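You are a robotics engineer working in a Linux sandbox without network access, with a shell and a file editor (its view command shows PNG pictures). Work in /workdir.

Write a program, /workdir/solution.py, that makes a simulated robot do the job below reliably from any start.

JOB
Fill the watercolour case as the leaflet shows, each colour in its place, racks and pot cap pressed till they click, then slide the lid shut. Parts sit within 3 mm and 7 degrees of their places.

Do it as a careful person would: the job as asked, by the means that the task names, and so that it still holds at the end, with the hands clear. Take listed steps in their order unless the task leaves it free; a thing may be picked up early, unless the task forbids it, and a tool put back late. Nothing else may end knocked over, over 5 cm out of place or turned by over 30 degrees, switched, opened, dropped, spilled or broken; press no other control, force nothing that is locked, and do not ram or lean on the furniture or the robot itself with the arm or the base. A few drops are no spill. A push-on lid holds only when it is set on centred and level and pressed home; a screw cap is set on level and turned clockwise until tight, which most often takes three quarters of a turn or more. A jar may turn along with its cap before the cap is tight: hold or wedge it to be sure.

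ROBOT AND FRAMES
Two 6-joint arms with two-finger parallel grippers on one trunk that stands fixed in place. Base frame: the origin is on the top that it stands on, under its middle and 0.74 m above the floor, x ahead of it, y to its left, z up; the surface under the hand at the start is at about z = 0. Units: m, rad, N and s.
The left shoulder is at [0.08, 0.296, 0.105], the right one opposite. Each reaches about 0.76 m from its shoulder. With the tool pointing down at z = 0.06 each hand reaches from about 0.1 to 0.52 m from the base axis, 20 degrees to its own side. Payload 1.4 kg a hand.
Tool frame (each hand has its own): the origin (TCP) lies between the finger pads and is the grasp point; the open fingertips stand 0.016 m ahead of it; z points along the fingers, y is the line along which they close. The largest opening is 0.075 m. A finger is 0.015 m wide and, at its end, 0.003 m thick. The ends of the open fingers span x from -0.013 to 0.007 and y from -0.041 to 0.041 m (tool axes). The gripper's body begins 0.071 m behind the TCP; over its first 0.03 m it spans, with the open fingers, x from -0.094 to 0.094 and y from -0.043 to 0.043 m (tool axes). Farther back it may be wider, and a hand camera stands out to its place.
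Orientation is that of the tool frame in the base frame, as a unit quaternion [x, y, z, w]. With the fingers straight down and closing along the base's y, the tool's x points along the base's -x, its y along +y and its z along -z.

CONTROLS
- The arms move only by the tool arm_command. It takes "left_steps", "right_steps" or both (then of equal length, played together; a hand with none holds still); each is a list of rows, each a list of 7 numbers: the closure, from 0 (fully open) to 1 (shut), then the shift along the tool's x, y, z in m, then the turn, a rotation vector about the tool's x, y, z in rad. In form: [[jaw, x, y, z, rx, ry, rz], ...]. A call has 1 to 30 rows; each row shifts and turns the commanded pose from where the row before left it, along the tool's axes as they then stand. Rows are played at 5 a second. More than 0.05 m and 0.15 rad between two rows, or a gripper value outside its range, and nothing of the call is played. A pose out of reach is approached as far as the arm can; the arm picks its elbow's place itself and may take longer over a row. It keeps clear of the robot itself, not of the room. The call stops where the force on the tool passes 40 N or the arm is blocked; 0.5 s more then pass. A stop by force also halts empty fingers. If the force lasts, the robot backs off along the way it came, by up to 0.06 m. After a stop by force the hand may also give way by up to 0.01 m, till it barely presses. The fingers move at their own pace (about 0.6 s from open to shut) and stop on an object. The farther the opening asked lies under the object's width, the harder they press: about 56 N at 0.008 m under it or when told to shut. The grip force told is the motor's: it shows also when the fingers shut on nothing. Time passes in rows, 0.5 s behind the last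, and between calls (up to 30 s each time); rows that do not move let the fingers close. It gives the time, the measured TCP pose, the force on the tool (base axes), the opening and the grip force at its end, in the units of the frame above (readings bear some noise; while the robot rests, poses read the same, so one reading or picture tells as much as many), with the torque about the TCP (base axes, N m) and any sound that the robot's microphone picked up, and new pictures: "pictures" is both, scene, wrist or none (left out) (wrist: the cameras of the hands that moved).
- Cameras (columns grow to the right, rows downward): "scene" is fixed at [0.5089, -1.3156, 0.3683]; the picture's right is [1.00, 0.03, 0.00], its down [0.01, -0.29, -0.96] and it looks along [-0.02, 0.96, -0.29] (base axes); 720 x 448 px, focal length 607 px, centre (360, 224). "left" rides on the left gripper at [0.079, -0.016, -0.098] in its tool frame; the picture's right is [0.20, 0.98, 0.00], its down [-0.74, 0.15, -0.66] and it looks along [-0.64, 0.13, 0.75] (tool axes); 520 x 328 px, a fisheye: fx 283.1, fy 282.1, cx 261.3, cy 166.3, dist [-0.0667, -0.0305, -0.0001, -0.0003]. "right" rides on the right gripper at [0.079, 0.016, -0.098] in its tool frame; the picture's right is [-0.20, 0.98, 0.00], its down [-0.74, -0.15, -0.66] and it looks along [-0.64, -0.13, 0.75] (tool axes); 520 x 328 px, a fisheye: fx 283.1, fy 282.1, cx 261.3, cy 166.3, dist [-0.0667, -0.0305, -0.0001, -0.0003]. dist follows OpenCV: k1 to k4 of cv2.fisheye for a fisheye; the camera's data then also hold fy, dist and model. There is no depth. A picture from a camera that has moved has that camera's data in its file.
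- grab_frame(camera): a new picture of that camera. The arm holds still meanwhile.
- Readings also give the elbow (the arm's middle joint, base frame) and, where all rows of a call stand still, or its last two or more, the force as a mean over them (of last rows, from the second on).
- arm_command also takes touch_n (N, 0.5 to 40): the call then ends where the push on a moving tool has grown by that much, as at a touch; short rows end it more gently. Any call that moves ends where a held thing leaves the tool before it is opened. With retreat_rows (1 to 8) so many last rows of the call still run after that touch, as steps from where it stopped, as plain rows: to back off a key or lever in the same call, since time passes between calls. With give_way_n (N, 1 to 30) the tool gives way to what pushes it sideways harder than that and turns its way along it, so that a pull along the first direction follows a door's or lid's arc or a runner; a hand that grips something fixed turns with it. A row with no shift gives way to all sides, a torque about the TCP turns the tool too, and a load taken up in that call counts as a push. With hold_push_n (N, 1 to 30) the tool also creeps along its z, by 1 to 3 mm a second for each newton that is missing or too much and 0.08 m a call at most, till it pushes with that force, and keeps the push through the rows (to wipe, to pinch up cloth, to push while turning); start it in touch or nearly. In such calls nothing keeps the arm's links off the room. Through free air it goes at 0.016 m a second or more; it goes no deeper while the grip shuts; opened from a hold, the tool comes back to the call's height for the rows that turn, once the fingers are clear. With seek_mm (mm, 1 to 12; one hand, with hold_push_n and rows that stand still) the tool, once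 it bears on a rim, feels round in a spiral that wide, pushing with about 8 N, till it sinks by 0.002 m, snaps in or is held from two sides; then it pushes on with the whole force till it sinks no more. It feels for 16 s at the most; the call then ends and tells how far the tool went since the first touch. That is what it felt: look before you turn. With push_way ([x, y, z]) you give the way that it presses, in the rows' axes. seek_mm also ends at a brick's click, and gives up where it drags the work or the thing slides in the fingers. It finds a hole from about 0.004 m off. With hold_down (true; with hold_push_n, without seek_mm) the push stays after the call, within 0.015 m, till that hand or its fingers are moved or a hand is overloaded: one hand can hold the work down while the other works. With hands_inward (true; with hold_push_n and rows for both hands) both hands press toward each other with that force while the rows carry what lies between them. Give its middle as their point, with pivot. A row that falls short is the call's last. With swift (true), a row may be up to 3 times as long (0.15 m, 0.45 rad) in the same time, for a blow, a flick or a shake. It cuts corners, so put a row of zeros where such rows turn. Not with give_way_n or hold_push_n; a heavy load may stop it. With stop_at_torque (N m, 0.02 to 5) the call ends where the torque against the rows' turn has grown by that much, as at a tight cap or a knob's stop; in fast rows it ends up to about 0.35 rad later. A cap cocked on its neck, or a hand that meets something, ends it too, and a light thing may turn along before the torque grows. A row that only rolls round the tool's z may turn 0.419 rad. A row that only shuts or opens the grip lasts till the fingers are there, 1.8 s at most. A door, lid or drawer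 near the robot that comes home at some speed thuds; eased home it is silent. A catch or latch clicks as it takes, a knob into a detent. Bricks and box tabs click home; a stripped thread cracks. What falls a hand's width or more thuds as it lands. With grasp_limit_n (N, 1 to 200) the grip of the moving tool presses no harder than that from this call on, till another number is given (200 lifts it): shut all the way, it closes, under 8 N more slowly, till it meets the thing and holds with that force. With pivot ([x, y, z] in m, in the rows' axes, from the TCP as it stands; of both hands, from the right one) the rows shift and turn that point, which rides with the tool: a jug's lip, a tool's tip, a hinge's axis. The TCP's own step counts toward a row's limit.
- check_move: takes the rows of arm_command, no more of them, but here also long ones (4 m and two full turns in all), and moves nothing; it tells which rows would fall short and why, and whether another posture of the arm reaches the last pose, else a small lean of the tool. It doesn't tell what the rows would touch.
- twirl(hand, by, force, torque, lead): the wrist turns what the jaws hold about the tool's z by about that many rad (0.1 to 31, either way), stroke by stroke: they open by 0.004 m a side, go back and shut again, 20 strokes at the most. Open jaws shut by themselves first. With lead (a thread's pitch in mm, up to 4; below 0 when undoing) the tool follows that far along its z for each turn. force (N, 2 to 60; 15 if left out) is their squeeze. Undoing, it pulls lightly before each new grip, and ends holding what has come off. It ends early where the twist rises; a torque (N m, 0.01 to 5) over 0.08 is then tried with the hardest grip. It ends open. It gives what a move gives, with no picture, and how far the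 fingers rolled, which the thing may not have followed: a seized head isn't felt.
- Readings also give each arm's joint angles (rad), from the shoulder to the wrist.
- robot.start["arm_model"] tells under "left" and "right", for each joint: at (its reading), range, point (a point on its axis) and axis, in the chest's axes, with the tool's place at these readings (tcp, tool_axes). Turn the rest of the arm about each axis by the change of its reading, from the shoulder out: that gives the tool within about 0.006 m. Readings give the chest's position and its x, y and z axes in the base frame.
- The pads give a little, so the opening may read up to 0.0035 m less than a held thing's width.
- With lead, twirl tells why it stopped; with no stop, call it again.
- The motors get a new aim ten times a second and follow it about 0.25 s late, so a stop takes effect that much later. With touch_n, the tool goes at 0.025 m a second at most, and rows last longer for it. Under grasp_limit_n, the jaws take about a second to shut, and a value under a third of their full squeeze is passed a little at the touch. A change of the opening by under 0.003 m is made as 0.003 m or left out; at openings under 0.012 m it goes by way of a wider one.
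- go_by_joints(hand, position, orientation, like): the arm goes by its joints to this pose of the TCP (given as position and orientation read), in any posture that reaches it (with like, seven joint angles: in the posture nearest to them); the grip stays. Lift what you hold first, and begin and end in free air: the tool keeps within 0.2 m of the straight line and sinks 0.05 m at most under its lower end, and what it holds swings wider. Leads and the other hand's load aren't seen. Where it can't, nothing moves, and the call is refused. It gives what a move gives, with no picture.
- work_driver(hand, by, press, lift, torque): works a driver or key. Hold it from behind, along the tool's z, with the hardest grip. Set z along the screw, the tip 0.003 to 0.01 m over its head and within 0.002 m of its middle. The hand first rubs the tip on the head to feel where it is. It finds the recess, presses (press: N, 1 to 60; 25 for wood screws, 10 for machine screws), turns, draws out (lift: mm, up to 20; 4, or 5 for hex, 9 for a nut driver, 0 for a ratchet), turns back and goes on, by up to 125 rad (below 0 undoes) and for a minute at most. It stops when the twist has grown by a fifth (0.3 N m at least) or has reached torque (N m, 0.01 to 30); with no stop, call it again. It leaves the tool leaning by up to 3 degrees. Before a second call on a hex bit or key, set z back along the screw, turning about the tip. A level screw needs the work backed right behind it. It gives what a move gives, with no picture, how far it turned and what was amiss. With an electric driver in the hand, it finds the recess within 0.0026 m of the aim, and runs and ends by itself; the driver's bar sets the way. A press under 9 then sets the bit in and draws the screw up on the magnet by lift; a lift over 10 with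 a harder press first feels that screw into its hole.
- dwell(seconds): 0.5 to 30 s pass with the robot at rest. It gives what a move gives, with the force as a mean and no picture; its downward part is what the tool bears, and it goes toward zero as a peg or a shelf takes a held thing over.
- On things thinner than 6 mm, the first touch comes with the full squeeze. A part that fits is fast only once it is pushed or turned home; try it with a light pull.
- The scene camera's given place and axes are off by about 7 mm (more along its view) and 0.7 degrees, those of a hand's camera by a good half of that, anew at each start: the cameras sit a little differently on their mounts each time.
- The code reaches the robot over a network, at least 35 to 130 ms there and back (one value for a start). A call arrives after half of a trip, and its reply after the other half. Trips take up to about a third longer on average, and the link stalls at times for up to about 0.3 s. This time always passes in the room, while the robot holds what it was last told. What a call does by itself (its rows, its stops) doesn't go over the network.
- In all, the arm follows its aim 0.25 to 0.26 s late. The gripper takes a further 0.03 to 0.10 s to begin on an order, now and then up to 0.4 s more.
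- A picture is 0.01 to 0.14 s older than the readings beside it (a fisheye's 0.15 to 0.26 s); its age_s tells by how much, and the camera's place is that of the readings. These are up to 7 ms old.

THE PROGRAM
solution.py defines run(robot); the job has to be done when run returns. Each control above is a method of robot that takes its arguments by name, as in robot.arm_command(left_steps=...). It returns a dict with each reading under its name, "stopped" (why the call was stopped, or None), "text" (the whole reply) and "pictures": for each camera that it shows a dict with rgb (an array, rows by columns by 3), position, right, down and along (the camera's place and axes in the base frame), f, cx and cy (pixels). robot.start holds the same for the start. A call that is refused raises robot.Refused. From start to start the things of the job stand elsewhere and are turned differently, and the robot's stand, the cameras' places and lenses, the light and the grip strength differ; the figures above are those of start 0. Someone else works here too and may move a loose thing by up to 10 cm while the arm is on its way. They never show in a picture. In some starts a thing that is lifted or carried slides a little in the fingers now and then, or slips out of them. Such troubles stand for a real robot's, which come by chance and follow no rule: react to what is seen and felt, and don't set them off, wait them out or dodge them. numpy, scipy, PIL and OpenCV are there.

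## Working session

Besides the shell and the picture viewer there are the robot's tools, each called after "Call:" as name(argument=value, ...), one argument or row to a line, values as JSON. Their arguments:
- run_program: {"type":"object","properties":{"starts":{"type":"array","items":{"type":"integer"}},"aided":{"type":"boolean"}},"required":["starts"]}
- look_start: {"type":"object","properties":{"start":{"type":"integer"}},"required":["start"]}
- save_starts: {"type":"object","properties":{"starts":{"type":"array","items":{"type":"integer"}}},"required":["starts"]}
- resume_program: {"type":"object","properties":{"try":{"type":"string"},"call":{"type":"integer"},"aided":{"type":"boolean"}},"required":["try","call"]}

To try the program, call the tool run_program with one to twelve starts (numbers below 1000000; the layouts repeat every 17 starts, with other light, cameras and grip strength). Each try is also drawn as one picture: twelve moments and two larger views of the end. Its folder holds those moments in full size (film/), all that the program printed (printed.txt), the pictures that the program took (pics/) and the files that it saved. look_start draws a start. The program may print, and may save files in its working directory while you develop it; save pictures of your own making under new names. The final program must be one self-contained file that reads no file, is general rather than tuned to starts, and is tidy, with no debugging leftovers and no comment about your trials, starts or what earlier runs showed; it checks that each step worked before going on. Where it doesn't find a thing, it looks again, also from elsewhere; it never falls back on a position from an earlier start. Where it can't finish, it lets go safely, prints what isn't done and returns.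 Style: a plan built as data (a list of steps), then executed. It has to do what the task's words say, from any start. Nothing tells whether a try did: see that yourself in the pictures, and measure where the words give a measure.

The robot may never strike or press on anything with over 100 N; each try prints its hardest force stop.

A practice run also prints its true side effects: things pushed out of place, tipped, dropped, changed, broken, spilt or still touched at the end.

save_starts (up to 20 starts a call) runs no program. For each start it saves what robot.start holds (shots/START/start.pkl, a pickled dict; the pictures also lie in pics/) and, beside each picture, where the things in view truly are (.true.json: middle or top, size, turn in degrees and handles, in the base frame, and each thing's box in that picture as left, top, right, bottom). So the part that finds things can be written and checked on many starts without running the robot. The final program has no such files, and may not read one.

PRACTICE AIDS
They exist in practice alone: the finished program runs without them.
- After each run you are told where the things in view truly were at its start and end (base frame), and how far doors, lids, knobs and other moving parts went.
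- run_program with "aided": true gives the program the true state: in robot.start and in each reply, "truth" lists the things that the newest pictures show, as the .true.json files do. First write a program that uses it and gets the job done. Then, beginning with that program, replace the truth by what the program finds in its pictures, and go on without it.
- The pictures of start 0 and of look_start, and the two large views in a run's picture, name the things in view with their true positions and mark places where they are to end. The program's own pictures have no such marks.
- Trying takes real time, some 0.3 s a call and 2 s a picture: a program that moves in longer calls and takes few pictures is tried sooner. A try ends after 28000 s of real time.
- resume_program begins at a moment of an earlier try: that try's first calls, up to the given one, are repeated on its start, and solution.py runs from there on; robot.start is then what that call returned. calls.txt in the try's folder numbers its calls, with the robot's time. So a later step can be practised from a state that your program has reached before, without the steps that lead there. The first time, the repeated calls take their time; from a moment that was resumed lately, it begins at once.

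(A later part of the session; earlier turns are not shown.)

```bash
cd /workdir && cat > t180.py <<'E'
from dl import *
import glob,os
for d in sorted(glob.glob('runs/0[67][0-9]_start*'))+sorted(glob.glob('runs/079*')):
    if not os.path.exists(d+'/ck_s1.pkl'): continue
    r=os.path.basename(d)
    try:
        log=pickle.load(open(d+'/log.pkl','rb'))
    except Exception as e: continue
    break
print(type(log), len(log)); print(log[0].keys() if isinstance(log[0],dict) else [type(x) for x in log[0]])
E
python3 t180.py; cat vw.py | head -40; cat dev.py
```

```text
<class 'dict'> 3
# vw.py RUN [-s scale] [-c cols] [-z half] [-n] calls... : logged views with overlays -> pics/a.png
from dbg import *
KN={k.name:k for k in KINDS}
def rundir(r): return r if '/' in str(r) else sorted(glob.glob('/workdir/runs/%s*'%r))[0]
def views_of(r):
    L=pickle.load(open(rundir(r)+'/log.pkl','rb'));out={}
    for e in L['views']:
        v=View(dict(rgb=e['rgb'] if e['rgb'].ndim==3 else cv2.imdecode(e['rgb'],1),f=e['focal'][0],fy=e['focal'][1],cx=e['centre'][0],cy=e['centre'][1],dist=e['dist'],position=e['T'][:3,3],right=e['T'][:3,0],down=e['T'][:3,1],along=e['T'][:3,2]))
        v.balance(e['gain']);v.blocked=np.unpackbits(e['blocked'])[:v.blocked.size].reshape(v.blocked.shape)>0;v.tool,v.gap,v.e=e['tool'],e['gap'],e;out[e['call']]=v
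    return out,L['log']
def crop(im,v,p,half,sc):
    u,r=(v.project(p)*sc).astype(int);h=int(half*sc);u=np.clip(u,h,im.shape[1]-h);r=np.clip(r,min(h,im.shape[0]//2),im.shape[0]-min(h,im.shape[0]//2))
    return im[max(r-h,0):r+h,u-h:u+h]
if __name__=='__main__':
    import argparse
    ap=argparse.ArgumentParser();ap.add_argument('run');ap.add_argument('calls',nargs='*',type=int);ap.add_argument('-s',type=float,default=1);ap.add_argument('-c',type=int,default=2);ap.add_argument('-z',type=int,default=0);ap.add_argument('-n',action='store_true')
    a=ap.parse_intermixed_args();V,_=views_of(a.run);ims=[]
    for c in a.calls or V:
        v=V[c];im=canvas(v,a.s,.8)
        if not a.n:
            for k,T,col in v.e['parts']:
                if k!=v.e['held'] or norm(T[:3,3]-(v.tool@v.e['hold'])[:3,3])>.2: overlay(im,v,KN[k].wire,T,a.s)
            if v.e['held']: overlay(im,v,KN[v.e['held']].wire,v.tool@v.e['hold'],a.s,(255,0,255))
            overlay(im,v,case_wire,v.e['case'],a.s,(0,255,255))
        if a.z: im=crop(im,v,apply(v.tool,(0,0,.016)),a.z,a.s).copy()
        cv2.putText(im,str(c),(4,16),0,.55,(0,255,255),2);ims.append(im)
    sheet(ims,a.c)


# ================================================================ development harness
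import pickle, io, glob as _glob, traceback, time as _time
np.set_printoptions(precision=1, suppress=True, linewidth=200)
QUIET = False
class Spy:
    def __init__(s, robot, count=0):
        s.robot, s.count, s.log, s.start, s.Refused, s.views = robot, count, [], robot.start, robot.Refused, []
    def __getattr__(s, name):
        def call(**k):
            s.count += 1
            r = getattr(s.robot, name)(**k)
            s.log.append((s.count, name, {a: b for a, b in k.items() if 'steps' not in a}, {a: b for a, b in r.items() if a != 'pictures'}))
            extra = [l for l in r['text'].split('\n') if not l.startswith(('left_', 'right_', 'chest', 'clock')) and 'joints allow' not in l]
            if name != 'grab_frame' and extra: note('  >>', ' | '.join(extra)[:300])
            return r
        return call
SPY = None
LINES = []
def note(*items):
    def show(x):
        if isinstance(x, np.ndarray) and x.shape == (6,): return '[%.1f %.1f %.1f | %.1f %.1f %.1f]' % (*(x[:3] / MM), *(x[3:] / DEG))
        return str(x)
    line = ' '.join([str(SPY.count if SPY else '')] + [show(x) for x in items])
    LINES.append(line)
    if not QUIET: print(line)
def _shared():
    out = {n: v for n, v in globals().items() if isinstance(v, (type, Kind, type(note))) and getattr(v, '__module__', None) == note.__module__}
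    out['SPY'] = SPY
    return out
def dump(obj, path):
    names = {id(v): n for n, v in _shared().items() if v is not None}
    class P(pickle.Pickler):
        def persistent_id(s, o): return names.get(id(o))
    with open(path, 'wb') as f: P(f).dump(obj)
def undump(path):
    class U(pickle.Unpickler):
        def persistent_load(s, n): return globals()[n]
    with open(path, 'rb') as f: return U(f).load()
def checkpoint(w, name):
    dump((SPY.count, w), f'ck_{name}.pkl'); flush(); return name + ' %ds' % (_time.time() - T0)
T0 = _time.time()
def flush():
    open('notes.txt', 'w').write('\n'.join(LINES) + '\n')
_look = Room.look
def _spied_look(room, arm):
    v = _look(room, arm)
    if SPY is not None and room.case is not None:
        SPY.views.append(dict(call=SPY.count, rgb=cv2.imencode('.jpg', v.rgb, [1, 97, cv2.IMWRITE_JPEG_SAMPLING_FACTOR, cv2.IMWRITE_JPEG_SAMPLING_FACTOR_444])[1], T=v.T, tool=v.tool, gap=v.gap, arm=arm.name, blocked=np.packbits(v.blocked), gain=v.gain, focal=v.focal, centre=v.centre, dist=v.dist,
                              case=room.case.T, parts=[(p.kind.name, p.T, p.colour) for p in room.parts], hold=arm.hold, held=arm.held and arm.held.kind.name))
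    return v
Room.look = _spied_look
Arm.force = property(lambda arm: np.array(arm.reply[arm.name + '_contact_force']))
_read = Arm.read
def _spied_read(arm, reply):
    _read(arm, reply); arm.reply = reply
Arm.read = _spied_read
_follow = Arm.follow
LAGS = []
def _spied_follow(arm, path, pace=0.04, still=1, forces=(0 * UP,), **k):
    q0 = arm.q
    _follow(arm, path, pace, still, forces, **k)
    if len(path): LAGS.append(dict(call=SPY.count, arm=arm.name, q0=q0, path=np.array(path), pace=pace, still=still, force=np.array(forces[-1]), aim=arm.aim, motor=arm.motor, q=arm.q, droop=arm.droop(arm.q), z=arm.tool[2, 3], friction=arm.friction(arm.q), rub=arm.rub))
Arm.follow = _spied_follow
_final_run = run
def run(robot):
    global SPY
    SPY = Spy(robot)
    try:
        if RESUME:
            SPY.count, w = undump(_glob.glob('/workdir/runs/%s*/ck_%s.pkl' % RESUME)[0])
            if w.room and not hasattr(w.room, 'carried'): w.room.carried = [Part(k, np.eye(4)) for k in (PAN_KIND, CAP_KIND, WELL_KIND, POT_KIND)]
            for a in w.arms:
                if not hasattr(a, 'nominal_root'): a.nominal_root = a.root
        else:
            w = Worker(SPY)
        experiment(w)
    except Exception:
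        print(" | ".join(l.strip() for l in traceback.format_exc(limit=-4).split("\n")[1:] if "~" not in l and "^" not in l)[-600:])
    finally:
        pickle.dump(dict(log=SPY.log, views=SPY.views, lags=LAGS), open('log.pkl', 'wb')); open('notes.txt', 'w').write('\n'.join(LINES) + '\n')
def pick(w, name, colour=None, k=0):
    return [p for p in w.room.parts if p.kind.name == name and (colour is None or p.colour == colour)][k]
def truth(name, near=None):
    """the true place of a thing in the case's frame (mm), from the latest reply that lists both"""
    L = [e[3]['truth'] for e in SPY.log if e[3].get('truth')]
    if not L: return None
    cases = [t for l in L for t in l if t['name'] == 'watercolour case']
    if not cases: return None
    C = flat(*cases[-1]['centre'][:2], cases[-1]['yaw'] * DEG)
    out = [(apply(inv(C), np.array(t['centre'])) / MM, wrap(t['yaw'] - cases[-1]['yaw'], 180), t['tilt']) for t in L[-1] if name in t['name']]
    if near is not None: out = sorted(out, key=lambda o: norm(o[0][:2] - np.array(near)[:2]))[:1]
    return ' '.join('T(%.1f %.1f %.1f y%d t%d)' % (*(o[0] - (0 if near is None else np.array(near))), o[1], o[2]) for o in out)Traceback (most recent call last):
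  File "/workdir/t180.py", line 10, in <module>
    print(type(log), len(log)); print(log[0].keys() if isinstance(log[0],dict) else [type(x) for x in log[0]])
                                                                  ~~~^^^
KeyError: 0
```

```bash
cd /workdir && cat > t180.py <<'E'
from dl import *
import glob,os
np.set_printoptions(precision=3,suppress=True,linewidth=200)
for d in sorted(glob.glob('runs/079*'))+sorted(glob.glob('runs/076*'))+sorted(glob.glob('runs/071*')):
    if not os.path.exists(d+'/ck_s1.pkl'): continue
    r=os.path.basename(d)
    w=loadck(r,'s1')
    ps=sorted(glob.glob(d+'/pics/*scene*.json'))
    L=pickle.load(open(d+'/log.pkl','rb'))
    b=w.room.bench
    import json
    from PIL import Image
    out=''
    if ps:
        j=json.load(open(ps[0]))
        im=np.array(Image.open(ps[0].replace('.json','.png')).convert('RGB'))
        if r.endswith('228'): print(j.keys())
        try:
            v=View(dict(j,rgb=im)); v.balance(grey_gain(v.rgb,~v.blocked))
            g=find_bench(v)
            out=mm(between(np.eye(4),inv(b)@g)) if g is not None else 'none'
        except Exception as e: out=repr(e)
    print(r,int(r.split('start')[1])%17,'%.3f %.3f %.0f'%(*b[:2,3],yaw_of(b)/DEG),out, 'left root in bench',apply(inv(b),w.arms[0].root))
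E
python3 t180.py; python3 - <<'E'
import pickle
L=pickle.load(open('/workdir/runs/079_start239/log.pkl','rb'))
for e in L['log'][:27]:
    if e[1]=='arm_command': print(e[0], [l for l in e[3]['text'].split('\n') if not l.startswith(('right','chest'))])
E
```

```text
dict_keys(['position', 'right', 'down', 'along', 'f', 'cx', 'cy', 'age_s'])
079_start228 7 0.486 -0.245 2 [23.9 9.7 0.0 | 0.0 0.0 -0.5] left root in bench [-0.417  0.553  0.102]
079_start229 8 0.536 0.220 -2 [-1.1 0.0 0.0 | 0.0 0.0 0.5] left root in bench [-0.48   0.066  0.108]
079_start230 9 0.542 0.220 -0 [8.2 0.0 0.0 | 0.0 0.0 0.0] left root in bench [-0.464  0.077  0.1  ]
079_start231 10 0.580 -0.167 45 [-27.9 0.0 0.0 | 0.0 0.0 0.0] left root in bench [-0.037  0.698  0.105]
079_start232 11 0.546 0.225 -1 [-36.0 0.0 0.0 | 0.0 0.0 0.5] left root in bench [-0.459  0.07   0.109]
079_start233 12 0.581 -0.173 44 [17.0 5.0 0.0 | 0.0 0.0 1.5] left root in bench [-0.041  0.703  0.105]
079_start234 13 0.540 0.130 0 [-40.0 5.0 0.0 | 0.0 0.0 0.0] left root in bench [-0.483  0.171  0.111]
079_start235 14 0.539 -0.280 -1 [6.3 -4.8 0.0 | 0.0 0.0 1.0] left root in bench [-0.489  0.572  0.105]
079_start236 15 0.553 -0.143 43 [0.1 0.0 0.0 | 0.0 0.0 5.0] left root in bench [-0.058  0.66   0.105]
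079_start237 16 0.578 -0.169 45 [-25.8 5.0 0.0 | 0.0 0.0 0.0] left root in bench [-0.035  0.698  0.105]
079_start238 0 0.562 -0.158 43 [-22.7 -2.5 0.0 | 0.0 0.0 3.0] left root in bench [-0.055  0.677  0.105]
079_start239 1 0.574 -0.162 43 [47.2 0.0 0.0 | 0.0 0.0 -0.0] left root in bench [-0.061  0.688  0.105]
076_start224 3 0.567 -0.159 46 [18.0 0.0 0.0 | 0.0 0.0 0.0] left root in bench [-0.022  0.684  0.105]
076_start225 4 0.573 -0.169 43 [-59.5 0.0 0.0 | 0.0 0.0 1.0] left root in bench [-0.055  0.694  0.105]
076_start226 5 0.561 -0.143 47 [14.2 5.0 0.0 | 0.0 0.0 0.0] left root in bench [-0.018  0.668  0.105]
076_start227 6 0.584 -0.172 45 [-6.0 -5.0 0.0 | 0.0 0.0 1.0] left root in bench [-0.036  0.704  0.105]
071_start212 8 0.535 0.190 -3 [-81.4 -31.0 0.0 | 0.0 0.0 -6.0] left root in bench [-0.48   0.085  0.105]
071_start213 9 0.527 0.240 3 [-6.9 5.2 0.0 | 0.0 0.0 -4.5] left root in bench [-0.464  0.08   0.105]
071_start214 10 0.565 -0.152 45 [8.1 0.0 0.0 | 0.0 0.0 2.0] left root in bench [-0.037  0.677  0.105]
071_start215 11 0.517 0.245 0 [8.1 0.0 0.0 | 0.0 0.0 -2.5] left root in bench [-0.456  0.059  0.105]
071_start216 12 0.585 -0.171 46 [-8.3 0.0 0.0 | 0.0 0.0 -1.0] left root in bench [-0.026  0.705  0.105]
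071_start217 13 0.542 0.135 0 [-26.9 -10.0 0.0 | 0.0 0.0 -1.0] left root in bench [-0.482  0.165  0.105]
071_start218 14 0.539 -0.280 0 [5.9 10.1 0.0 | 0.0 0.0 -1.5] left root in bench [-0.474  0.584  0.105]
071_start219 15 0.575 -0.172 44 [-1.7 5.0 0.0 | 0.0 0.0 2.5] left root in bench [-0.049  0.697  0.105]
071_start220 16 0.568 -0.151 45 [6.1 0.0 0.0 | 0.0 0.0 1.5] left root in bench [-0.035  0.678  0.105]
071_start221 0 0.555 -0.149 43 [-2.4 0.0 0.0 | 0.0 0.0 7.0] left root in bench [-0.056  0.666  0.105]
071_start222 1 0.565 -0.174 44 [12.5 30.9 0.0 | 0.0 0.0 3.5] left root in bench [-0.04   0.692  0.105]
071_start223 2 0.530 -0.070 -0 [20.0 5.0 0.0 | 0.0 0.0 1.0] left root in bench [-0.47   0.37   0.105]
5 ['clock: 7.4', 'left_position: [0.1996, 0.4106, 0.1885]', 'left_orientation: [-0.364, 0.91, 0.059, 0.188]', 'left_contact_force: [-0.4, -0.9, -0.9]', 'left_moment: [-0.06, 0.04, 0.01]', 'left_finger_gap: 0.0751', 'left_grip_force: 0.1', 'left_joint angles: [-0.689, -0.511, 0.0, 1.95, 1.306, 1.571, 0.073]', 'left_elbow: [-0.024, 0.2309, 0.3351]', "left joints allow a turn about the tool's z of: [2.443, -2.094]", 'the left forearm leant on something, up to 24 N', 'stops so far: 1', 'stopped in row 18 (left hand): the arm was blocked; the commanded pose is now the measured one']
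10 ['clock: 11.5', 'left_position: [0.1936, 0.414, 0.1892]', 'left_orientation: [-0.377, 0.906, 0.063, 0.182]', 'left_contact_force: [-1.1, 0.1, 0.0]', 'left_moment: [-0.01, 0.05, 0.0]', 'left_finger_gap: 0.0751', 'left_grip_force: 0.1', 'left_joint angles: [-0.721, -0.511, 0.0, 1.944, 1.321, 1.573, 0.068]', 'left_elbow: [-0.022, 0.2279, 0.335]', "left joints allow a turn about the tool's z of: [2.443, -2.269]", 'the left forearm leant on something, up to 15 N', 'stops so far: 2', 'stopped in row 3 (left hand): the arm was blocked; the commanded pose is now the measured one']
15 ['clock: 15.7', 'left_position: [0.1832, 0.4229, 0.1915]', 'left_orientation: [-0.404, 0.895, 0.071, 0.175]', 'left_contact_force: [-2.6, 0.8, 0.7]', 'left_moment: [-0.03, -0.02, -0.01]', 'left_finger_gap: 0.0751', 'left_grip_force: 0.1', 'left_joint angles: [-0.792, -0.506, 0.0, 1.93, 1.339, 1.578, 0.054]', 'left_elbow: [-0.016, 0.2229, 0.3358]', "left joints allow a turn about the tool's z of: [2.443, -2.269]", 'the left forearm leant on something, up to 20 N', 'stops so far: 3', 'stopped in row 3 (left hand): the arm was blocked; the commanded pose is now the measured one']
20 ['clock: 20.1', 'left_position: [0.171, 0.4326, 0.1977]', 'left_orientation: [-0.437, 0.88, 0.081, 0.167]', 'left_contact_force: [-1.5, 0.8, 1.1]', 'left_moment: [0.0, 0.04, -0.05]', 'left_finger_gap: 0.0751', 'left_grip_force: 0.0', 'left_joint angles: [-0.871, -0.494, 0.0, 1.897, 1.365, 1.585, 0.047]', 'left_elbow: [-0.008, 0.219, 0.337]', "left joints allow a turn about the tool's z of: [2.443, -2.269]", 'the left forearm leant on something, up to 23 N', 'stops so far: 4', 'stopped in row 3 (left hand): the arm was blocked; the commanded pose is now the measured one']
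25 ['clock: 27.8', 'left_position: [-0.0687, 0.5158, 0.1872]', 'left_orientation: [0.858, -0.493, -0.127, -0.076]', 'left_contact_force: [2.3, -1.9, -2.5]', 'left_moment: [-0.05, 0.01, 0.07]', 'left_finger_gap: 0.0751', 'left_grip_force: 0.1', 'left_joint angles: [-2.112, -0.155, 0.0, 1.71, 1.292, 1.562, -0.012]', 'left_elbow: [0.0711, 0.2821, 0.3659]', "left joints allow a turn about the tool's z of: [2.094, -2.269]", 'stops so far: 4']
27 ['clock: 32.6', 'left_position: [-0.0691, 0.5162, 0.1877]', 'left_orientation: [0.857, -0.493, -0.128, -0.076]', 'left_contact_force: [1.6, -1.7, -1.8]', 'left_mean force: [1.5, -1.74, -2.12]', 'left_moment: [-0.05, -0.01, 0.01]', 'left_finger_gap: 0.0751', 'left_grip_force: 0.1', 'left_joint angles: [-2.112, -0.155, 0.0, 1.707, 1.292, 1.562, -0.012]', 'left_elbow: [0.0711, 0.2821, 0.3659]', 'stops so far: 4']
```

```bash
cd /workdir && ./build.sh dev.py x20.py >/dev/null && cat > t181.py <<'E'
from dl import *
import time
np.set_printoptions(precision=2,suppress=True,linewidth=200)
for r in ['079_start239','076_start224','079_start236']:
    true=loadck(r,'s1').room
    for err in (-0.08,-0.04,0,0.047,0.07):
        w=loadck(r,'s0'); arm=w.arms[0]
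        room=Room(w.arms,true.bench@shift(err)); real=Room(w.arms,true.bench); real.wall=WALL; real.leaflet_doubt=(0.005,0.005)
        out=[]
        for margin in (0.08,0.06,0.04,0.02):
            room.wall=WALL-margin; t=time.time()
            try:
                g=room.parked(arm); p=room.route(arm,g)
                out.append('%.0f: goal %s gap %.0f'%(margin/MM,g[:2],min(real.high_gap(arm.outline(q)) for q in p)/MM)+' / %.0f'%(real.clearance(arm,p,0.075).min()/MM))
            except Shortfall: out.append('%.0f: none %.1fs'%(margin/MM,time.time()-t))
        print(r[-3:],err,' | '.join(out))
E
python3 t181.py; sed -n 120,150p src/k_handler.py
```

```text
239 -0.08 80: goal [ 2.4  -0.15] gap -16 / -16 | 60: goal [ 2.4  -0.15] gap -16 / -16 | 40: goal [ 2.4  -0.15] gap -16 / -16 | 20: goal [ 2.4  -0.15] gap -16 / -16
239 -0.04 80: goal [ 2.4  -0.15] gap -16 / -16 | 60: goal [ 2.4  -0.15] gap -16 / -16 | 40: goal [ 2.4  -0.15] gap -16 / -16 | 20: goal [ 2.4  -0.15] gap -16 / -16
239 0 80: goal [ 2.4  -0.15] gap -16 / -16 | 60: goal [ 2.4  -0.15] gap -16 / -16 | 40: goal [ 2.4  -0.15] gap -16 / -16 | 20: goal [ 2.1  -0.15] gap -16 / -16
239 0.047 80: goal [ 2.4  -0.15] gap -16 / -16 | 60: goal [ 2.1  -0.15] gap -16 / -16 | 40: goal [ 2.1  -0.15] gap -16 / -16 | 20: goal [ 2.1  -0.15] gap -16 / -16
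239 0.07 80: goal [ 2.1  -0.15] gap -16 / -16 | 60: goal [ 2.1  -0.15] gap -16 / -16 | 40: goal [ 2.1  -0.15] gap -16 / -16 | 20: goal [ 1.8  -0.15] gap -16 / -16
224 -0.08 80: goal [ 2.4  -0.15] gap -42 / -42 | 60: goal [ 2.4  -0.15] gap -42 / -42 | 40: goal [ 2.4  -0.15] gap -42 / -42 | 20: goal [ 2.4  -0.15] gap -42 / -42
224 -0.04 80: goal [ 2.4  -0.15] gap -42 / -42 | 60: goal [ 2.4  -0.15] gap -42 / -42 | 40: goal [ 2.4  -0.15] gap -42 / -42 | 20: goal [ 2.4  -0.15] gap -42 / -42
224 0 80: goal [ 2.4  -0.15] gap -42 / -42 | 60: goal [ 2.4  -0.15] gap -42 / -42 | 40: goal [ 2.4  -0.15] gap -42 / -42 | 20: goal [ 2.4  -0.15] gap -42 / -42
224 0.047 80: goal [ 2.4  -0.15] gap -42 / -42 | 60: goal [ 2.4  -0.15] gap -42 / -42 | 40: goal [ 2.4  -0.15] gap -42 / -42 | 20: goal [ 2.1  -0.15] gap -42 / -42
224 0.07 80: goal [ 2.4  -0.15] gap -42 / -42 | 60: goal [ 2.4  -0.15] gap -42 / -42 | 40: goal [ 2.1  -0.15] gap -39 / -39 | 20: goal [ 2.1  -0.15] gap -39 / -39
236 -0.08 80: goal [ 2.4  -0.15] gap -18 / -18 | 60: goal [ 2.4  -0.15] gap -18 / -18 | 40: goal [ 2.4  -0.15] gap -18 / -18 | 20: goal [ 2.4  -0.15] gap -18 / -18
236 -0.04 80: goal [ 2.4  -0.15] gap -18 / -18 | 60: goal [ 2.4  -0.15] gap -18 / -18 | 40: goal [ 2.4  -0.15] gap -18 / -18 | 20: goal [ 2.4  -0.15] gap -18 / -18
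236 0 80: goal [ 2.4  -0.15] gap -18 / -18 | 60: goal [ 2.4  -0.15] gap -18 / -18 | 40: goal [ 2.4  -0.15] gap -18 / -18 | 20: goal [ 2.1  -0.15] gap -18 / -18
236 0.047 80: goal [ 2.4  -0.15] gap -18 / -18 | 60: goal [ 2.1  -0.15] gap -18 / -18 | 40: goal [ 2.1  -0.15] gap -18 / -18 | 20: goal [ 2.1  -0.15] gap -18 / -18
236 0.07 80: goal [ 2.1  -0.15] gap -18 / -18 | 60: goal [ 2.1  -0.15] gap -18 / -18 | 40: goal [ 2.1  -0.15] gap -18 / -18 | 20: goal [ 2.1  -0.15] gap -18 / -18
        if second in hands:
            self.use(second)
            own, others = (norm(points[:, :2] - arm.root[:2]) for arm in (second, main))
            views += scan(room, second, points[own < np.clip(others + 0.15, 0.35, away(second) + 0.05)], 14, (0, FULL_GAP, 0.03))
        calibrate(room, views)
        find_parts(room, views, points)
        idle = room.other(self.busy)
        room.travel(idle, room.parked(idle))
        self.hands, self.home = hands, room.boards[1].T

    def search(self, middle=None):
        """Look anew at all that lies round a point, or on the whole table, and closely at what isn't clear."""
        room, views, case_views = self.room, [], []

        def within(points, radius):
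            return norm(points[..., :2] - (points if middle is None else middle)[..., :2]) < radius

        points = bench_points(room, whole=True)
        points = points[within(points, 0.24)]
        reaches = np.array([norm(points[:, :2] - arm.root[:2]) - 0.12 * (arm is self.busy) for arm in self.hands])
        for arm in sorted(self.hands, key=lambda arm: arm is not self.busy):
            own = points[reaches.argmin(0) == self.hands.index(arm)]
            if len(own) > 8:
                self.use(arm)
                views += scan(room, arm, own, 3)
        if within(room.case.middle, 0.17):
            room.put_case(relocate(room, room.case, views))
        for board in room.boards:
            if board.drags and within(board.middle, 0.17):
                board.T = relocate(room, board, views)
        if within(room.case.middle, 0.22):
```

```bash
cd /workdir && grep -n "MAST_BALLS =\|def arm_balls" -A12 src/a_geometry.py | head -60; cat > t182.py <<'E'
from dl import *
import time
np.set_printoptions(precision=0,suppress=True,linewidth=200)
for r,err in [('079_start239',.047),('076_start224',.018),('079_start236',0),('079_start233',.017),('079_start231',-.028)]:
    true=loadck(r,'s1').room
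    w=loadck(r,'s0'); arm=w.arms[0]
    room=Room(w.arms,true.bench@shift(err)); real=Room(w.arms,true.bench); real.wall=WALL; real.leaflet_doubt=(0.005,0.005)
    p=np.vstack([arm.q,room.route(arm,room.parked(arm))])
    print(r,len(p))
    up,fo,tool=arm_balls(arm.root,p); hand=placed(tool,hand_balls(1,.075))
    for n,b in (('fore',fo),('hand',hand)):
        print(n,(WALL-apply(inv(true.bench),b[...,:3])[...,0]-b[...,3]).min(1)/MM)
    print('yaw',p[:,0]/DEG); print('mast',ball_gap(np.concatenate([up,fo],1),MAST_BALLS)/MM)
E
python3 t182.py
```

```text
245:MAST_BALLS = np.array([[0, 0, 0.01, 0.056], [0, 0, 0.04, 0.057], [0, 0, 0.08, 0.041]]
246-                      + [[0.004 - 0.31 * s, 0, 0.07 + 0.95 * s, 0.027] for s in np.arange(0.03, 0.75, 0.035)])
247-FOOT = MM * np.array([39, 103, 59])     # the box round an arm's foot that the controller keeps the hand out of
248-
249-
250-def hand_balls(side, gap):
251-    camera = CAMERA_BALL + (0, -0.018 * side, 0, 0)
252-    return np.vstack([(FINGER_BALLS + (0, gap / 2, 0, 0)) * (1, s, 1, 1) for s in (1, -1)]
253-                     + [BODY_BALLS, camera])
254-
255-
256:def arm_balls(root, q):
257-    """Balls round the pillar and upper arm, balls round the forearm and wrist, and the tool pose."""
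258-    base, shoulder, elbow, pitch, _, _, tool = links(root, q)
259-    upper = np.concatenate([placed(base, PILLAR_BALLS), placed(shoulder, UPPER_BALLS)], -2)
260-    return upper, np.concatenate([placed(elbow, FORE_BALLS), placed(pitch, MOTOR_BALLS)], -2), tool
261-
079_start239 36
fore [-20. -16. -12.  -8.  -2.   6.  20.  37.  53.  70.  86.  80.  65.  52.  41.  32.  26.  22.  20.  21.  24.  29.  37.  47.  59.  73.  88. 103. 120. 136. 148. 142. 136. 129. 122. 114.]
hand [-10.  -7.  -4.  -2.   2.   8.  17.  29.  40.  52.  63.  57.  45.  36.  29.  25.  24.  25.  22.  18.  17.  18.  22.  29.  38.  50.  63.  78.  94. 111. 129. 124. 119. 114. 109. 103.]
yaw [-11. -11. -11. -11. -11. -11. -11. -11. -11. -11. -11.  -7.   0.   7.  14.  21.  28.  35.  42.  48.  55.  62.  69.  76.  83.  89.  96. 102. 108. 114. 120. 120. 120. 120. 120. 120.]
mast [208. 208. 208. 208. 208. 208. 208. 208. 208. 208. 208. 210. 204. 185. 166. 148. 132. 118. 107. 100.  97.  98.  99.  97.  97. 102. 110. 121. 134. 148. 163. 172. 184. 198. 211. 211.]
076_start224 60
fore [-43. -42. -40. -38. -35. -33. -30. -27. -24. -21. -17. -14. -10.  -6.  -1.   3.   8.  13.  18.  23.  28.  34.  40.  46.  52.  59.  70.  88. 113. 139. 153. 153. 153. 153. 153. 153. 153. 153. 153.
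 153. 153. 153. 153. 153. 153. 153. 153. 152. 152. 143. 131. 121. 122. 124. 125. 126. 127. 128. 129. 130.]
hand [-37. -37. -37. -37. -36. -36. -35. -34. -33. -32. -30. -28. -26. -24. -22. -19. -17. -14. -11.  -7.  -4.  -0.   4.   8.  12.  18.  26.  39.  58.  79.  86.  75.  66.  59.  54.  52.  51.  52.  51.
  47.  46.  47.  50.  55.  62.  71.  82.  94. 105. 114. 124. 132. 133. 134. 134. 135. 135. 136. 136. 136.]
yaw [-11. -11. -11. -11. -11. -11. -11. -11. -11. -11. -11. -11. -11. -11. -11. -11. -11. -11. -11. -11. -11. -11. -11. -11. -11. -11. -11. -11. -11. -11.  -8.  -1.   6.  13.  20.  27.  34.  41.  48.
  55.  62.  68.  75.  82.  89.  96. 103. 110. 117. 124. 131. 138. 138. 138. 138. 138. 138. 138. 138. 138.]
mast [208. 208. 208. 208. 208. 208. 208. 208. 208. 208. 208. 208. 208. 208. 208. 208. 208. 208. 208. 208. 208. 208. 208. 208. 208. 208. 208. 208. 208. 208. 210. 207. 188. 169. 152. 136. 123. 108.  93.
  82.  76.  77.  83.  95. 108. 116. 127. 142. 158. 175. 193. 209. 211. 211. 211. 211. 211. 211. 211. 211.]
079_start236 75
fore [-22. -18. -13.  -9.  -5.  -1.   4.   8.  13.  17.  22.  26.  31.  36.  40.  45.  52.  60.  71.  85.  79.  69.  62.  56.  52.  49.  45.  42.  39.  37.  34.  32.  30.  27.  26.  24.  22.  21.  20.
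  19.  18.  18.  17.  17.  17.  17.  18.  18.  19.  20.  21.  23.  24.  26.  28.  30.  32.  34.  37.  40.  43.  47.  52.  59.  68.  81.  97. 114. 131. 145. 140. 133. 127. 119. 112.]
hand [-11.  -9.  -6.  -3.  -0.   3.   6.   9.  12.  15.  18.  21.  24.  27.  31.  34.  39.  44.  52.  61.  55.  47.  42.  38.  35.  33.  30.  29.  27.  26.  24.  23.  22.  22.  21.  21.  21.  21.  22.
  22.  23.  22.  21.  19.  18.  16.  16.  15.  14.  14.  14.  14.  14.  15.  16.  17.  18.  19.  21.  23.  25.  28.  32.  37.  45.  57.  72.  89. 106. 124. 122. 117. 112. 106. 101.]
yaw [-11. -11. -11. -11. -11. -11. -11. -11. -11. -11. -11. -11. -11. -11. -11. -11. -11. -11. -11. -11.  -7.  -3.   1.   4.   6.   8.  10.  12.  13.  15.  17.  19.  21.  23.  25.  27.  29.  31.  33.
  34.  36.  38.  40.  42.  44.  46.  48.  50.  52.  54.  55.  57.  59.  61.  63.  65.  67.  69.  71.  73.  75.  77.  80.  84.  88.  94. 101. 107. 113. 120. 120. 120. 120. 120. 120.]
mast [208. 208. 208. 208. 208. 208. 208. 208. 208. 208. 208. 208. 208. 208. 208. 208. 208. 208. 208. 208. 210. 211. 203. 195. 188. 183. 178. 172. 167. 162. 157. 152. 148. 143. 138. 134. 130. 126. 122.
 118. 115. 112. 109. 106. 104. 102. 101.  99.  98.  97.  97.  97.  97.  97.  98.  99.  99.  99.  99.  98.  97.  97.  97.  98. 101. 108. 119. 131. 146. 161. 171. 184. 197. 211. 211.]
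079_start233 78
fore [-32. -28. -24. -20. -16. -12.  -8.  -3.   1.   5.  10.  14.  18.  23.  28.  34.  41.  51.  64.  71.  58.  49.  43.  38.  34.  31.  28.  24.  22.  19.  16.  14.  12.  10.   8.   6.   5.   4.   2.
   1.   1.   0.  -0.  -0.  -0.  -0.   0.   1.   1.   2.   3.   5.   6.   8.  10.  12.  14.  16.  19.  21.  24.  27.  32.  38.  45.  56.  71.  88. 106. 124. 131. 138. 146. 148. 149. 151. 153. 154.]
hand [-24. -21. -18. -16. -13. -10.  -7.  -4.  -1.   1.   4.   7.  10.  13.  17.  21.  26.  33.  42.  46.  35.  28.  23.  20.  17.  15.  13.  11.   9.   8.   7.   6.   5.   4.   4.   3.   3.   4.   4.
   5.   6.   5.   3.   1.  -0.  -1.  -2.  -3.  -4.  -4.  -4.  -4.  -4.  -3.  -2.  -1.  -0.   1.   3.   4.   6.   9.  12.  17.  23.  33.  47.  63.  81.  99. 119. 138. 155. 157. 158. 159. 160. 162.]
yaw [-11. -11. -11. -11. -11. -11. -11. -11. -11. -11. -11. -11. -11. -11. -11. -11. -11. -11. -11. -10.  -5.  -0.   3.   5.   7.   9.  11.  13.  15.  17.  19.  21.  23.  24.  26.  28.  30.  32.  34.
  36.  38.  40.  42.  43.  45.  47.  49.  51.  53.  55.  57.  59.  60.  62.  64.  66.  68.  70.  72.  74.  76.  78.  80.  83.  87.  92.  99. 106. 112. 119. 125. 131. 137. 138. 138. 138. 138. 138.]
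mast [208. 208. 208. 208. 208. 208. 208. 208. 208. 208. 208. 208. 208. 208. 208. 208. 208. 208. 208. 209. 211. 206. 197. 190. 184. 178. 173. 168. 163. 158. 153. 149. 144. 139. 135. 131. 127. 123. 119.
 116. 113. 110. 107. 105. 103. 101. 100.  99.  98.  97.  97.  97.  97.  98.  99. 100.  99.  99.  99.  98.  97.  97.  97.  98. 100. 105. 115. 128. 143. 158. 174. 191. 207. 211. 211. 211. 211. 211.]
079_start231 81
fore [-33. -31. -29. -27. -25. -22. -20. -17. -14. -10.  -7.  -3.   1.   6.  10.  15.  19.  24.  30.  35.  41.  46.  52.  58.  65.  71.  78.  84.  91.  98. 105. 113. 124. 143. 168. 168. 168. 168. 168.
 169. 169. 169. 169. 169. 169. 169. 169. 169. 169. 169. 169. 169. 169. 169. 169. 169. 169. 169. 169. 169. 169. 169. 168. 168. 168. 168. 168. 168. 168. 168. 158. 146. 135. 137. 139. 141. 143. 144.
 146. 148. 149.]
hand [-25. -26. -26. -25. -25. -25. -24. -23. -22. -20. -19. -17. -15. -13. -10.  -8.  -5.  -2.   1.   5.   8.  12.  16.  20.  25.  29.  34.  39.  44.  49.  55.  61.  69.  84. 105.  94.  85.  79.  74.
  71.  69.  68.  67.  66.  66.  67.  68.  69.  66.  65.  64.  63.  62.  62.  61.  61.  61.  62.  62.  63.  64.  66.  68.  71.  75.  80.  87.  98. 111. 121. 131. 140. 149. 150. 151. 152. 153. 154.
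 155. 156. 156.]
yaw [-11. -11. -11. -11. -11. -11. -11. -11. -11. -11. -11. -11. -11. -11. -11. -11. -11. -11. -11. -11. -11. -11. -11. -11. -11. -11. -11. -11. -11. -11. -11. -11. -11. -11. -11.  -4.   2.   8.  12.
  16.  20.  24.  27.  30.  34.  37.  40.  44.  46.  49.  51.  54.  56.  58.  60.  62.  64.  66.  68.  71.  73.  76.  79.  82.  86.  90.  96. 103. 110. 117. 124. 131. 138. 138. 138. 138. 138. 138.
 138. 138. 138.]
mast [208. 208. 208. 208. 208. 208. 208. 208. 208. 208. 208. 208. 208. 208. 208. 208. 208. 208. 208. 208. 208. 208. 208. 208. 208. 208. 208. 208. 208. 208. 208. 208. 208. 208. 208. 211. 198. 184. 171.
 161. 152. 144. 136. 130. 124. 118. 110. 102.  96.  91.  87.  84.  81.  79.  77.  76.  76.  76.  77.  78.  80.  84.  88.  95. 103. 109. 116. 127. 141. 157. 174. 192. 209. 211. 211. 211. 211. 211.
 211. 211. 211.]
```

```bash
cd /workdir && ls runs/079_start239/pics | head -8; ls runs/079_start239/film; python3 - <<'E'
from PIL import Image
import glob
ps=sorted(glob.glob('/workdir/runs/079_start239/pics/*scene*.png'))[:3]+sorted(glob.glob('/workdir/runs/079_start233/pics/*scene*.png'))[:1]
ims=[Image.open(p).convert('RGB') for p in ps]
W,H=ims[0].size
s=Image.new('RGB',(2*W,2*H))
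for k,im in enumerate(ims): s.paste(im,((k%2)*W,(k//2)*H))
s.save('/workdir/pics/a.png'); print(ps)
E
```

```text
000_left.json
000_left.png
000_right.json
000_right.png
000_scene.json
000_scene.png
001_scene.json
001_scene.png
00_0s.png
01_58s.png
02_105s.png
03_240s.png
04_376s.png
05_647s.png
06_808s.png
07_1110s.png
08_1374s.png
09_1887s.png
10_2208s.png
11_2472s.png
['/workdir/runs/079_start239/pics/000_scene.png', '/workdir/runs/079_start239/pics/001_scene.png', '/workdir/runs/079_start239/pics/007_scene.png', '/workdir/runs/079_start233/pics/000_scene.png']
```

View /workdir/pics/a.png

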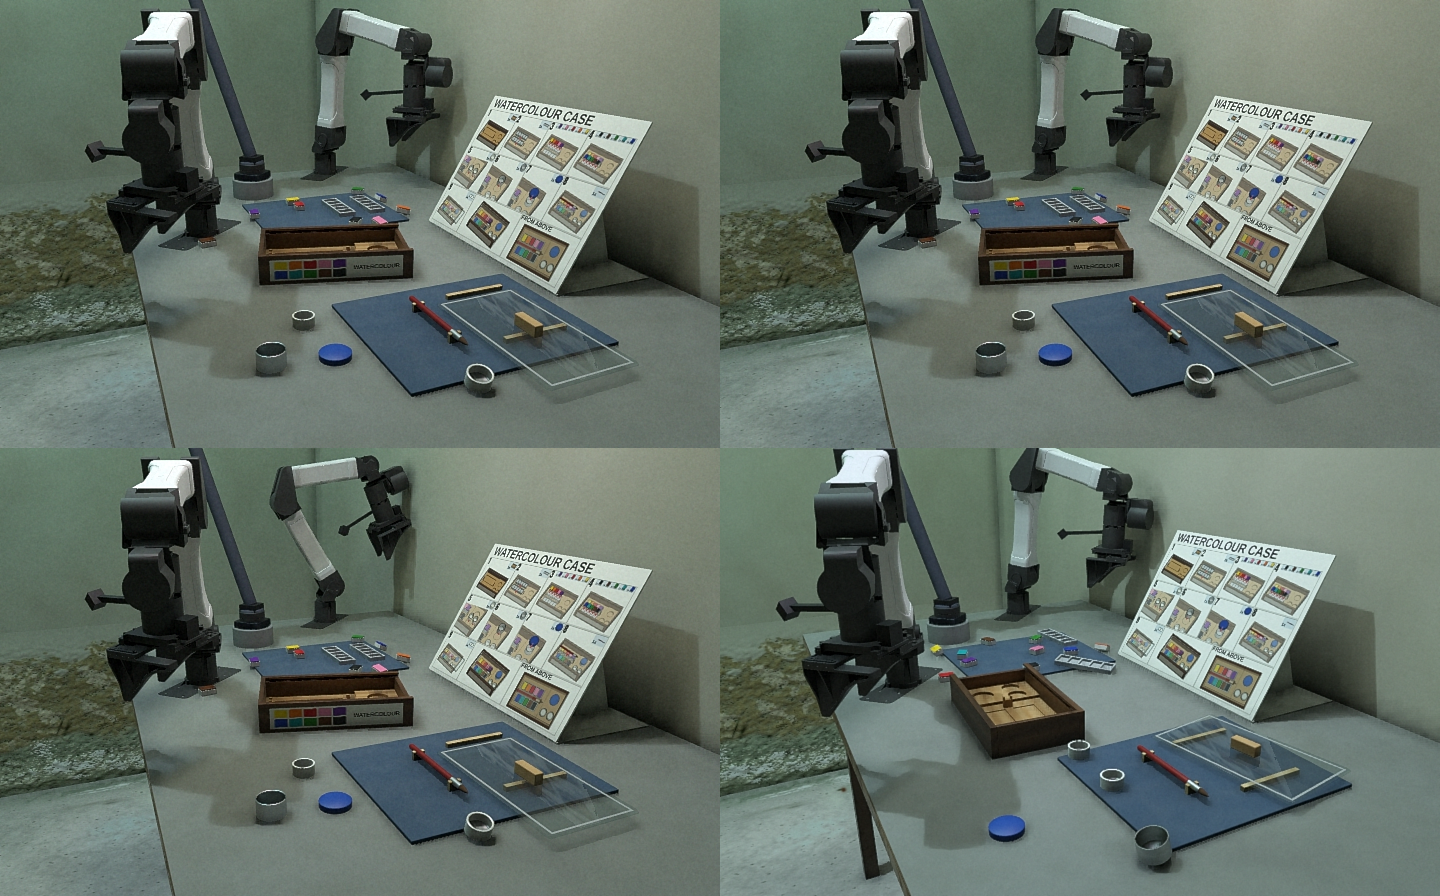

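```bash
cd /workdir && cat > t183.py <<'E'
from dl import *
import json
from PIL import Image
np.set_printoptions(precision=3,suppress=True,linewidth=200)
ims=[]
for r,n in (('079_start239','007'),('079_start233','000')):
    j=json.load(open('runs/%s/pics/%s_scene.json'%(r,n))); im=np.array(Image.open('runs/%s/pics/%s_scene.png'%(r,n)).convert('RGB'))
    v=View(dict(j,rgb=im)); w=loadck(r,'s1'); b=w.room.bench
    big=cv2.resize((255*(im/255.)**0.7).astype(np.uint8),None,fx=2,fy=2)
    for x,col in ((0.17,(255,0,0)),(0.22,(255,255,0))):
        pts=apply(b,np.c_[np.full(15,x),np.linspace(-.4,1.0,15),np.zeros(15)])
        for p in v.project(pts): cv2.circle(big,tuple((2*p+.5).astype(int).tolist()),2,col,-1)
    if n=='007':
        a=w.arms[0]; q=np.array([.689,-.511,1.95,1.306,0,.073]); up,fo,tool=arm_balls(a.root,q)
        for ball in np.vstack([up,fo,placed(tool,hand_balls(1,.075))]):
            p=v.project(ball[:3]); cv2.circle(big,tuple((2*p).astype(int).tolist()),int(2*607*ball[3]/norm(ball[:3]-v.eye)),(0,255,255),1)
        print(apply(inv(b),fo[:,:3]),fo[:,3])
    ims.append(big[:560,400:1440]); print(j['position'])
Image.fromarray(np.vstack(ims)).save('pics/a.png')
E
python3 t183.py
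```

```text
[[-0.148  0.694  0.399]
 [-0.105  0.691  0.404]
 [-0.063  0.688  0.41 ]
 [-0.02   0.686  0.416]
 [ 0.022  0.683  0.421]
 [ 0.065  0.681  0.427]
 [ 0.063  0.651  0.427]
 [ 0.067  0.711  0.427]
 [ 0.125  0.677  0.372]
 [ 0.16   0.675  0.387]] [0.038 0.038 0.038 0.038 0.038 0.038 0.038 0.038 0.038 0.04 ]
[0.8063, -1.2811, 0.4011]
[0.7225, -1.2734, 0.4173]
```

View /workdir/pics/a.png

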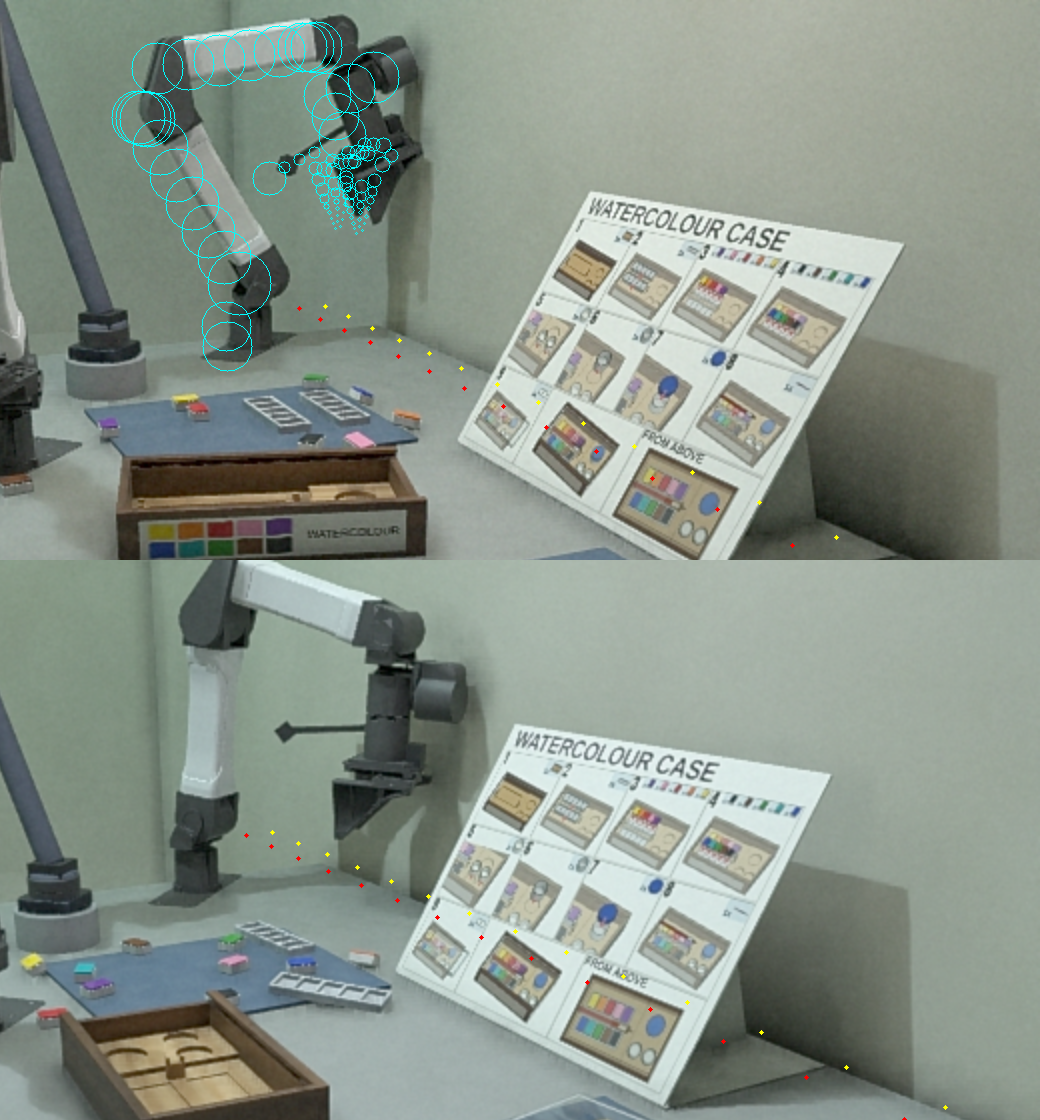

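```bash
cd /workdir && python3 - <<'E'
from ed import *
sub('src/g_room.py',"self.wall = WALL - 0.02     #","self.wall = WALL - 0.08     #")
E
./build.sh dev.py x20.py >/dev/null; cat > t181.py <<'E'
from dl import *
np.set_printoptions(precision=2,suppress=True,linewidth=200)
for r in ['079_start239','076_start224','079_start236','079_start233']:
    true=loadck(r,'s1').room
    out=[]
    for err,yaw in ((-0.08,-6),(-0.06,0),(0,0),(0,7),(0.047,0),(0.07,-3)):
        w=loadck(r,'s0'); arm=w.arms[0]
        room=Room(w.arms,true.bench@shift(err)@rot_z(yaw*DEG))
        try:
            g=room.parked(arm); p=room.route(arm,g)
            b=flat(*true.bench[:2,3],np.pi/4)
            gaps=np.array([(0.2-apply(inv(b),arm.outline(q)[:,:3])[:,0]-arm.outline(q)[:,3]).min() for q in p])
            out.append('%d,%d: %.1f start %.0f swing %.0f'%(err/MM,yaw,g[0],gaps[0]/MM,gaps[p[:,0]>0.1].min()/MM))
        except Shortfall: out.append('none')
    print(r[-3:],' | '.join(out))
E
python3 t181.py; for s in 229 235 228 231 232 236; do echo "--- $s"; grep -E "TROUBLE" runs/079_start$s/notes.txt | cut -c1-170; done
```

```text
239 -80,-6: 2.4 start 0 swing 17 | -60,0: 2.4 start 0 swing 17 | 0,0: 2.4 start 0 swing 17 | 0,7: 2.4 start -2 swing 79 | 47,0: 2.4 start 0 swing 17 | 70,-3: 2.1 start 0 swing 17
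224 -80,-6: 2.4 start -3 swing 14 | -60,0: 2.4 start -5 swing 76 | 0,0: 2.4 start -5 swing 76 | 0,7: 2.4 start 2 swing 76 | 47,0: 2.4 start -5 swing 76 | 70,-3: 2.1 start -3 swing 14
236 -80,-6: 2.4 start -0 swing 16 | -60,0: 2.4 start -0 swing 16 | 0,0: 2.4 start -0 swing 16 | 0,7: 2.4 start -3 swing 78 | 47,0: 2.4 start -0 swing 16 | 70,-3: 2.1 start -1 swing 16
233 -80,-6: 2.4 start -1 swing 15 | -60,0: 2.4 start -1 swing 15 | 0,0: 2.4 start -1 swing 15 | 0,7: 2.4 start 4 swing 77 | 47,0: 2.4 start -1 swing 15 | 70,-3: 2.1 start -1 swing 15
--- 229
275 TROUBLE red pan the red pan would not go in t0 369s
502 TROUBLE brown pan the pan is not where it was t1 691s
795 TROUBLE lid the lid would not enter its grooves t2 1223s
798 TROUBLE lid the right arm was held up: it leant on something t3 1227s
--- 235
256 TROUBLE pink pan the right arm was held up: stopped in row 6 (right hand): the held thing left the tool; the commanded pose is now the measured one t0 337s
351 TROUBLE blue pan the blue pan is out of reach t1 442s
524 TROUBLE blue pan the blue pan is out of reach t2 662s
652 TROUBLE blue pan the blue pan is out of reach t3 874s
695 TROUBLE blue pan the pan is not where it was t4 929s
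--- 228
415 TROUBLE purple pan the purple pan would not go in t0 526s
499 TROUBLE purple pan the purple pan would not go in t1 676s
808 TROUBLE green pan the left arm was held up: stopped in row 5 (left hand): the held thing left the tool; the commanded pose is now the measured one t2 1136s
858 TROUBLE green pan the pan is not where it was t3 1189s
--- 231
329 TROUBLE green pan the pan is not where it was t0 421s
456 TROUBLE black pan the pan is not where it was t1 608s
735 TROUBLE pot cap the right arm was held up: stopped in row 10 (right hand): the force on the tool passed its limit at 40 N (the readings are from after the stop); the 
1018 TROUBLE lid the lid would not enter its grooves t3 1373s
--- 232
583 TROUBLE pot the pot is not to be seen in its seat t0 699s
--- 236
204 TROUBLE red pan the pan is not red t0 283s
241 TROUBLE red pan the pan is not where it was t1 327s
```

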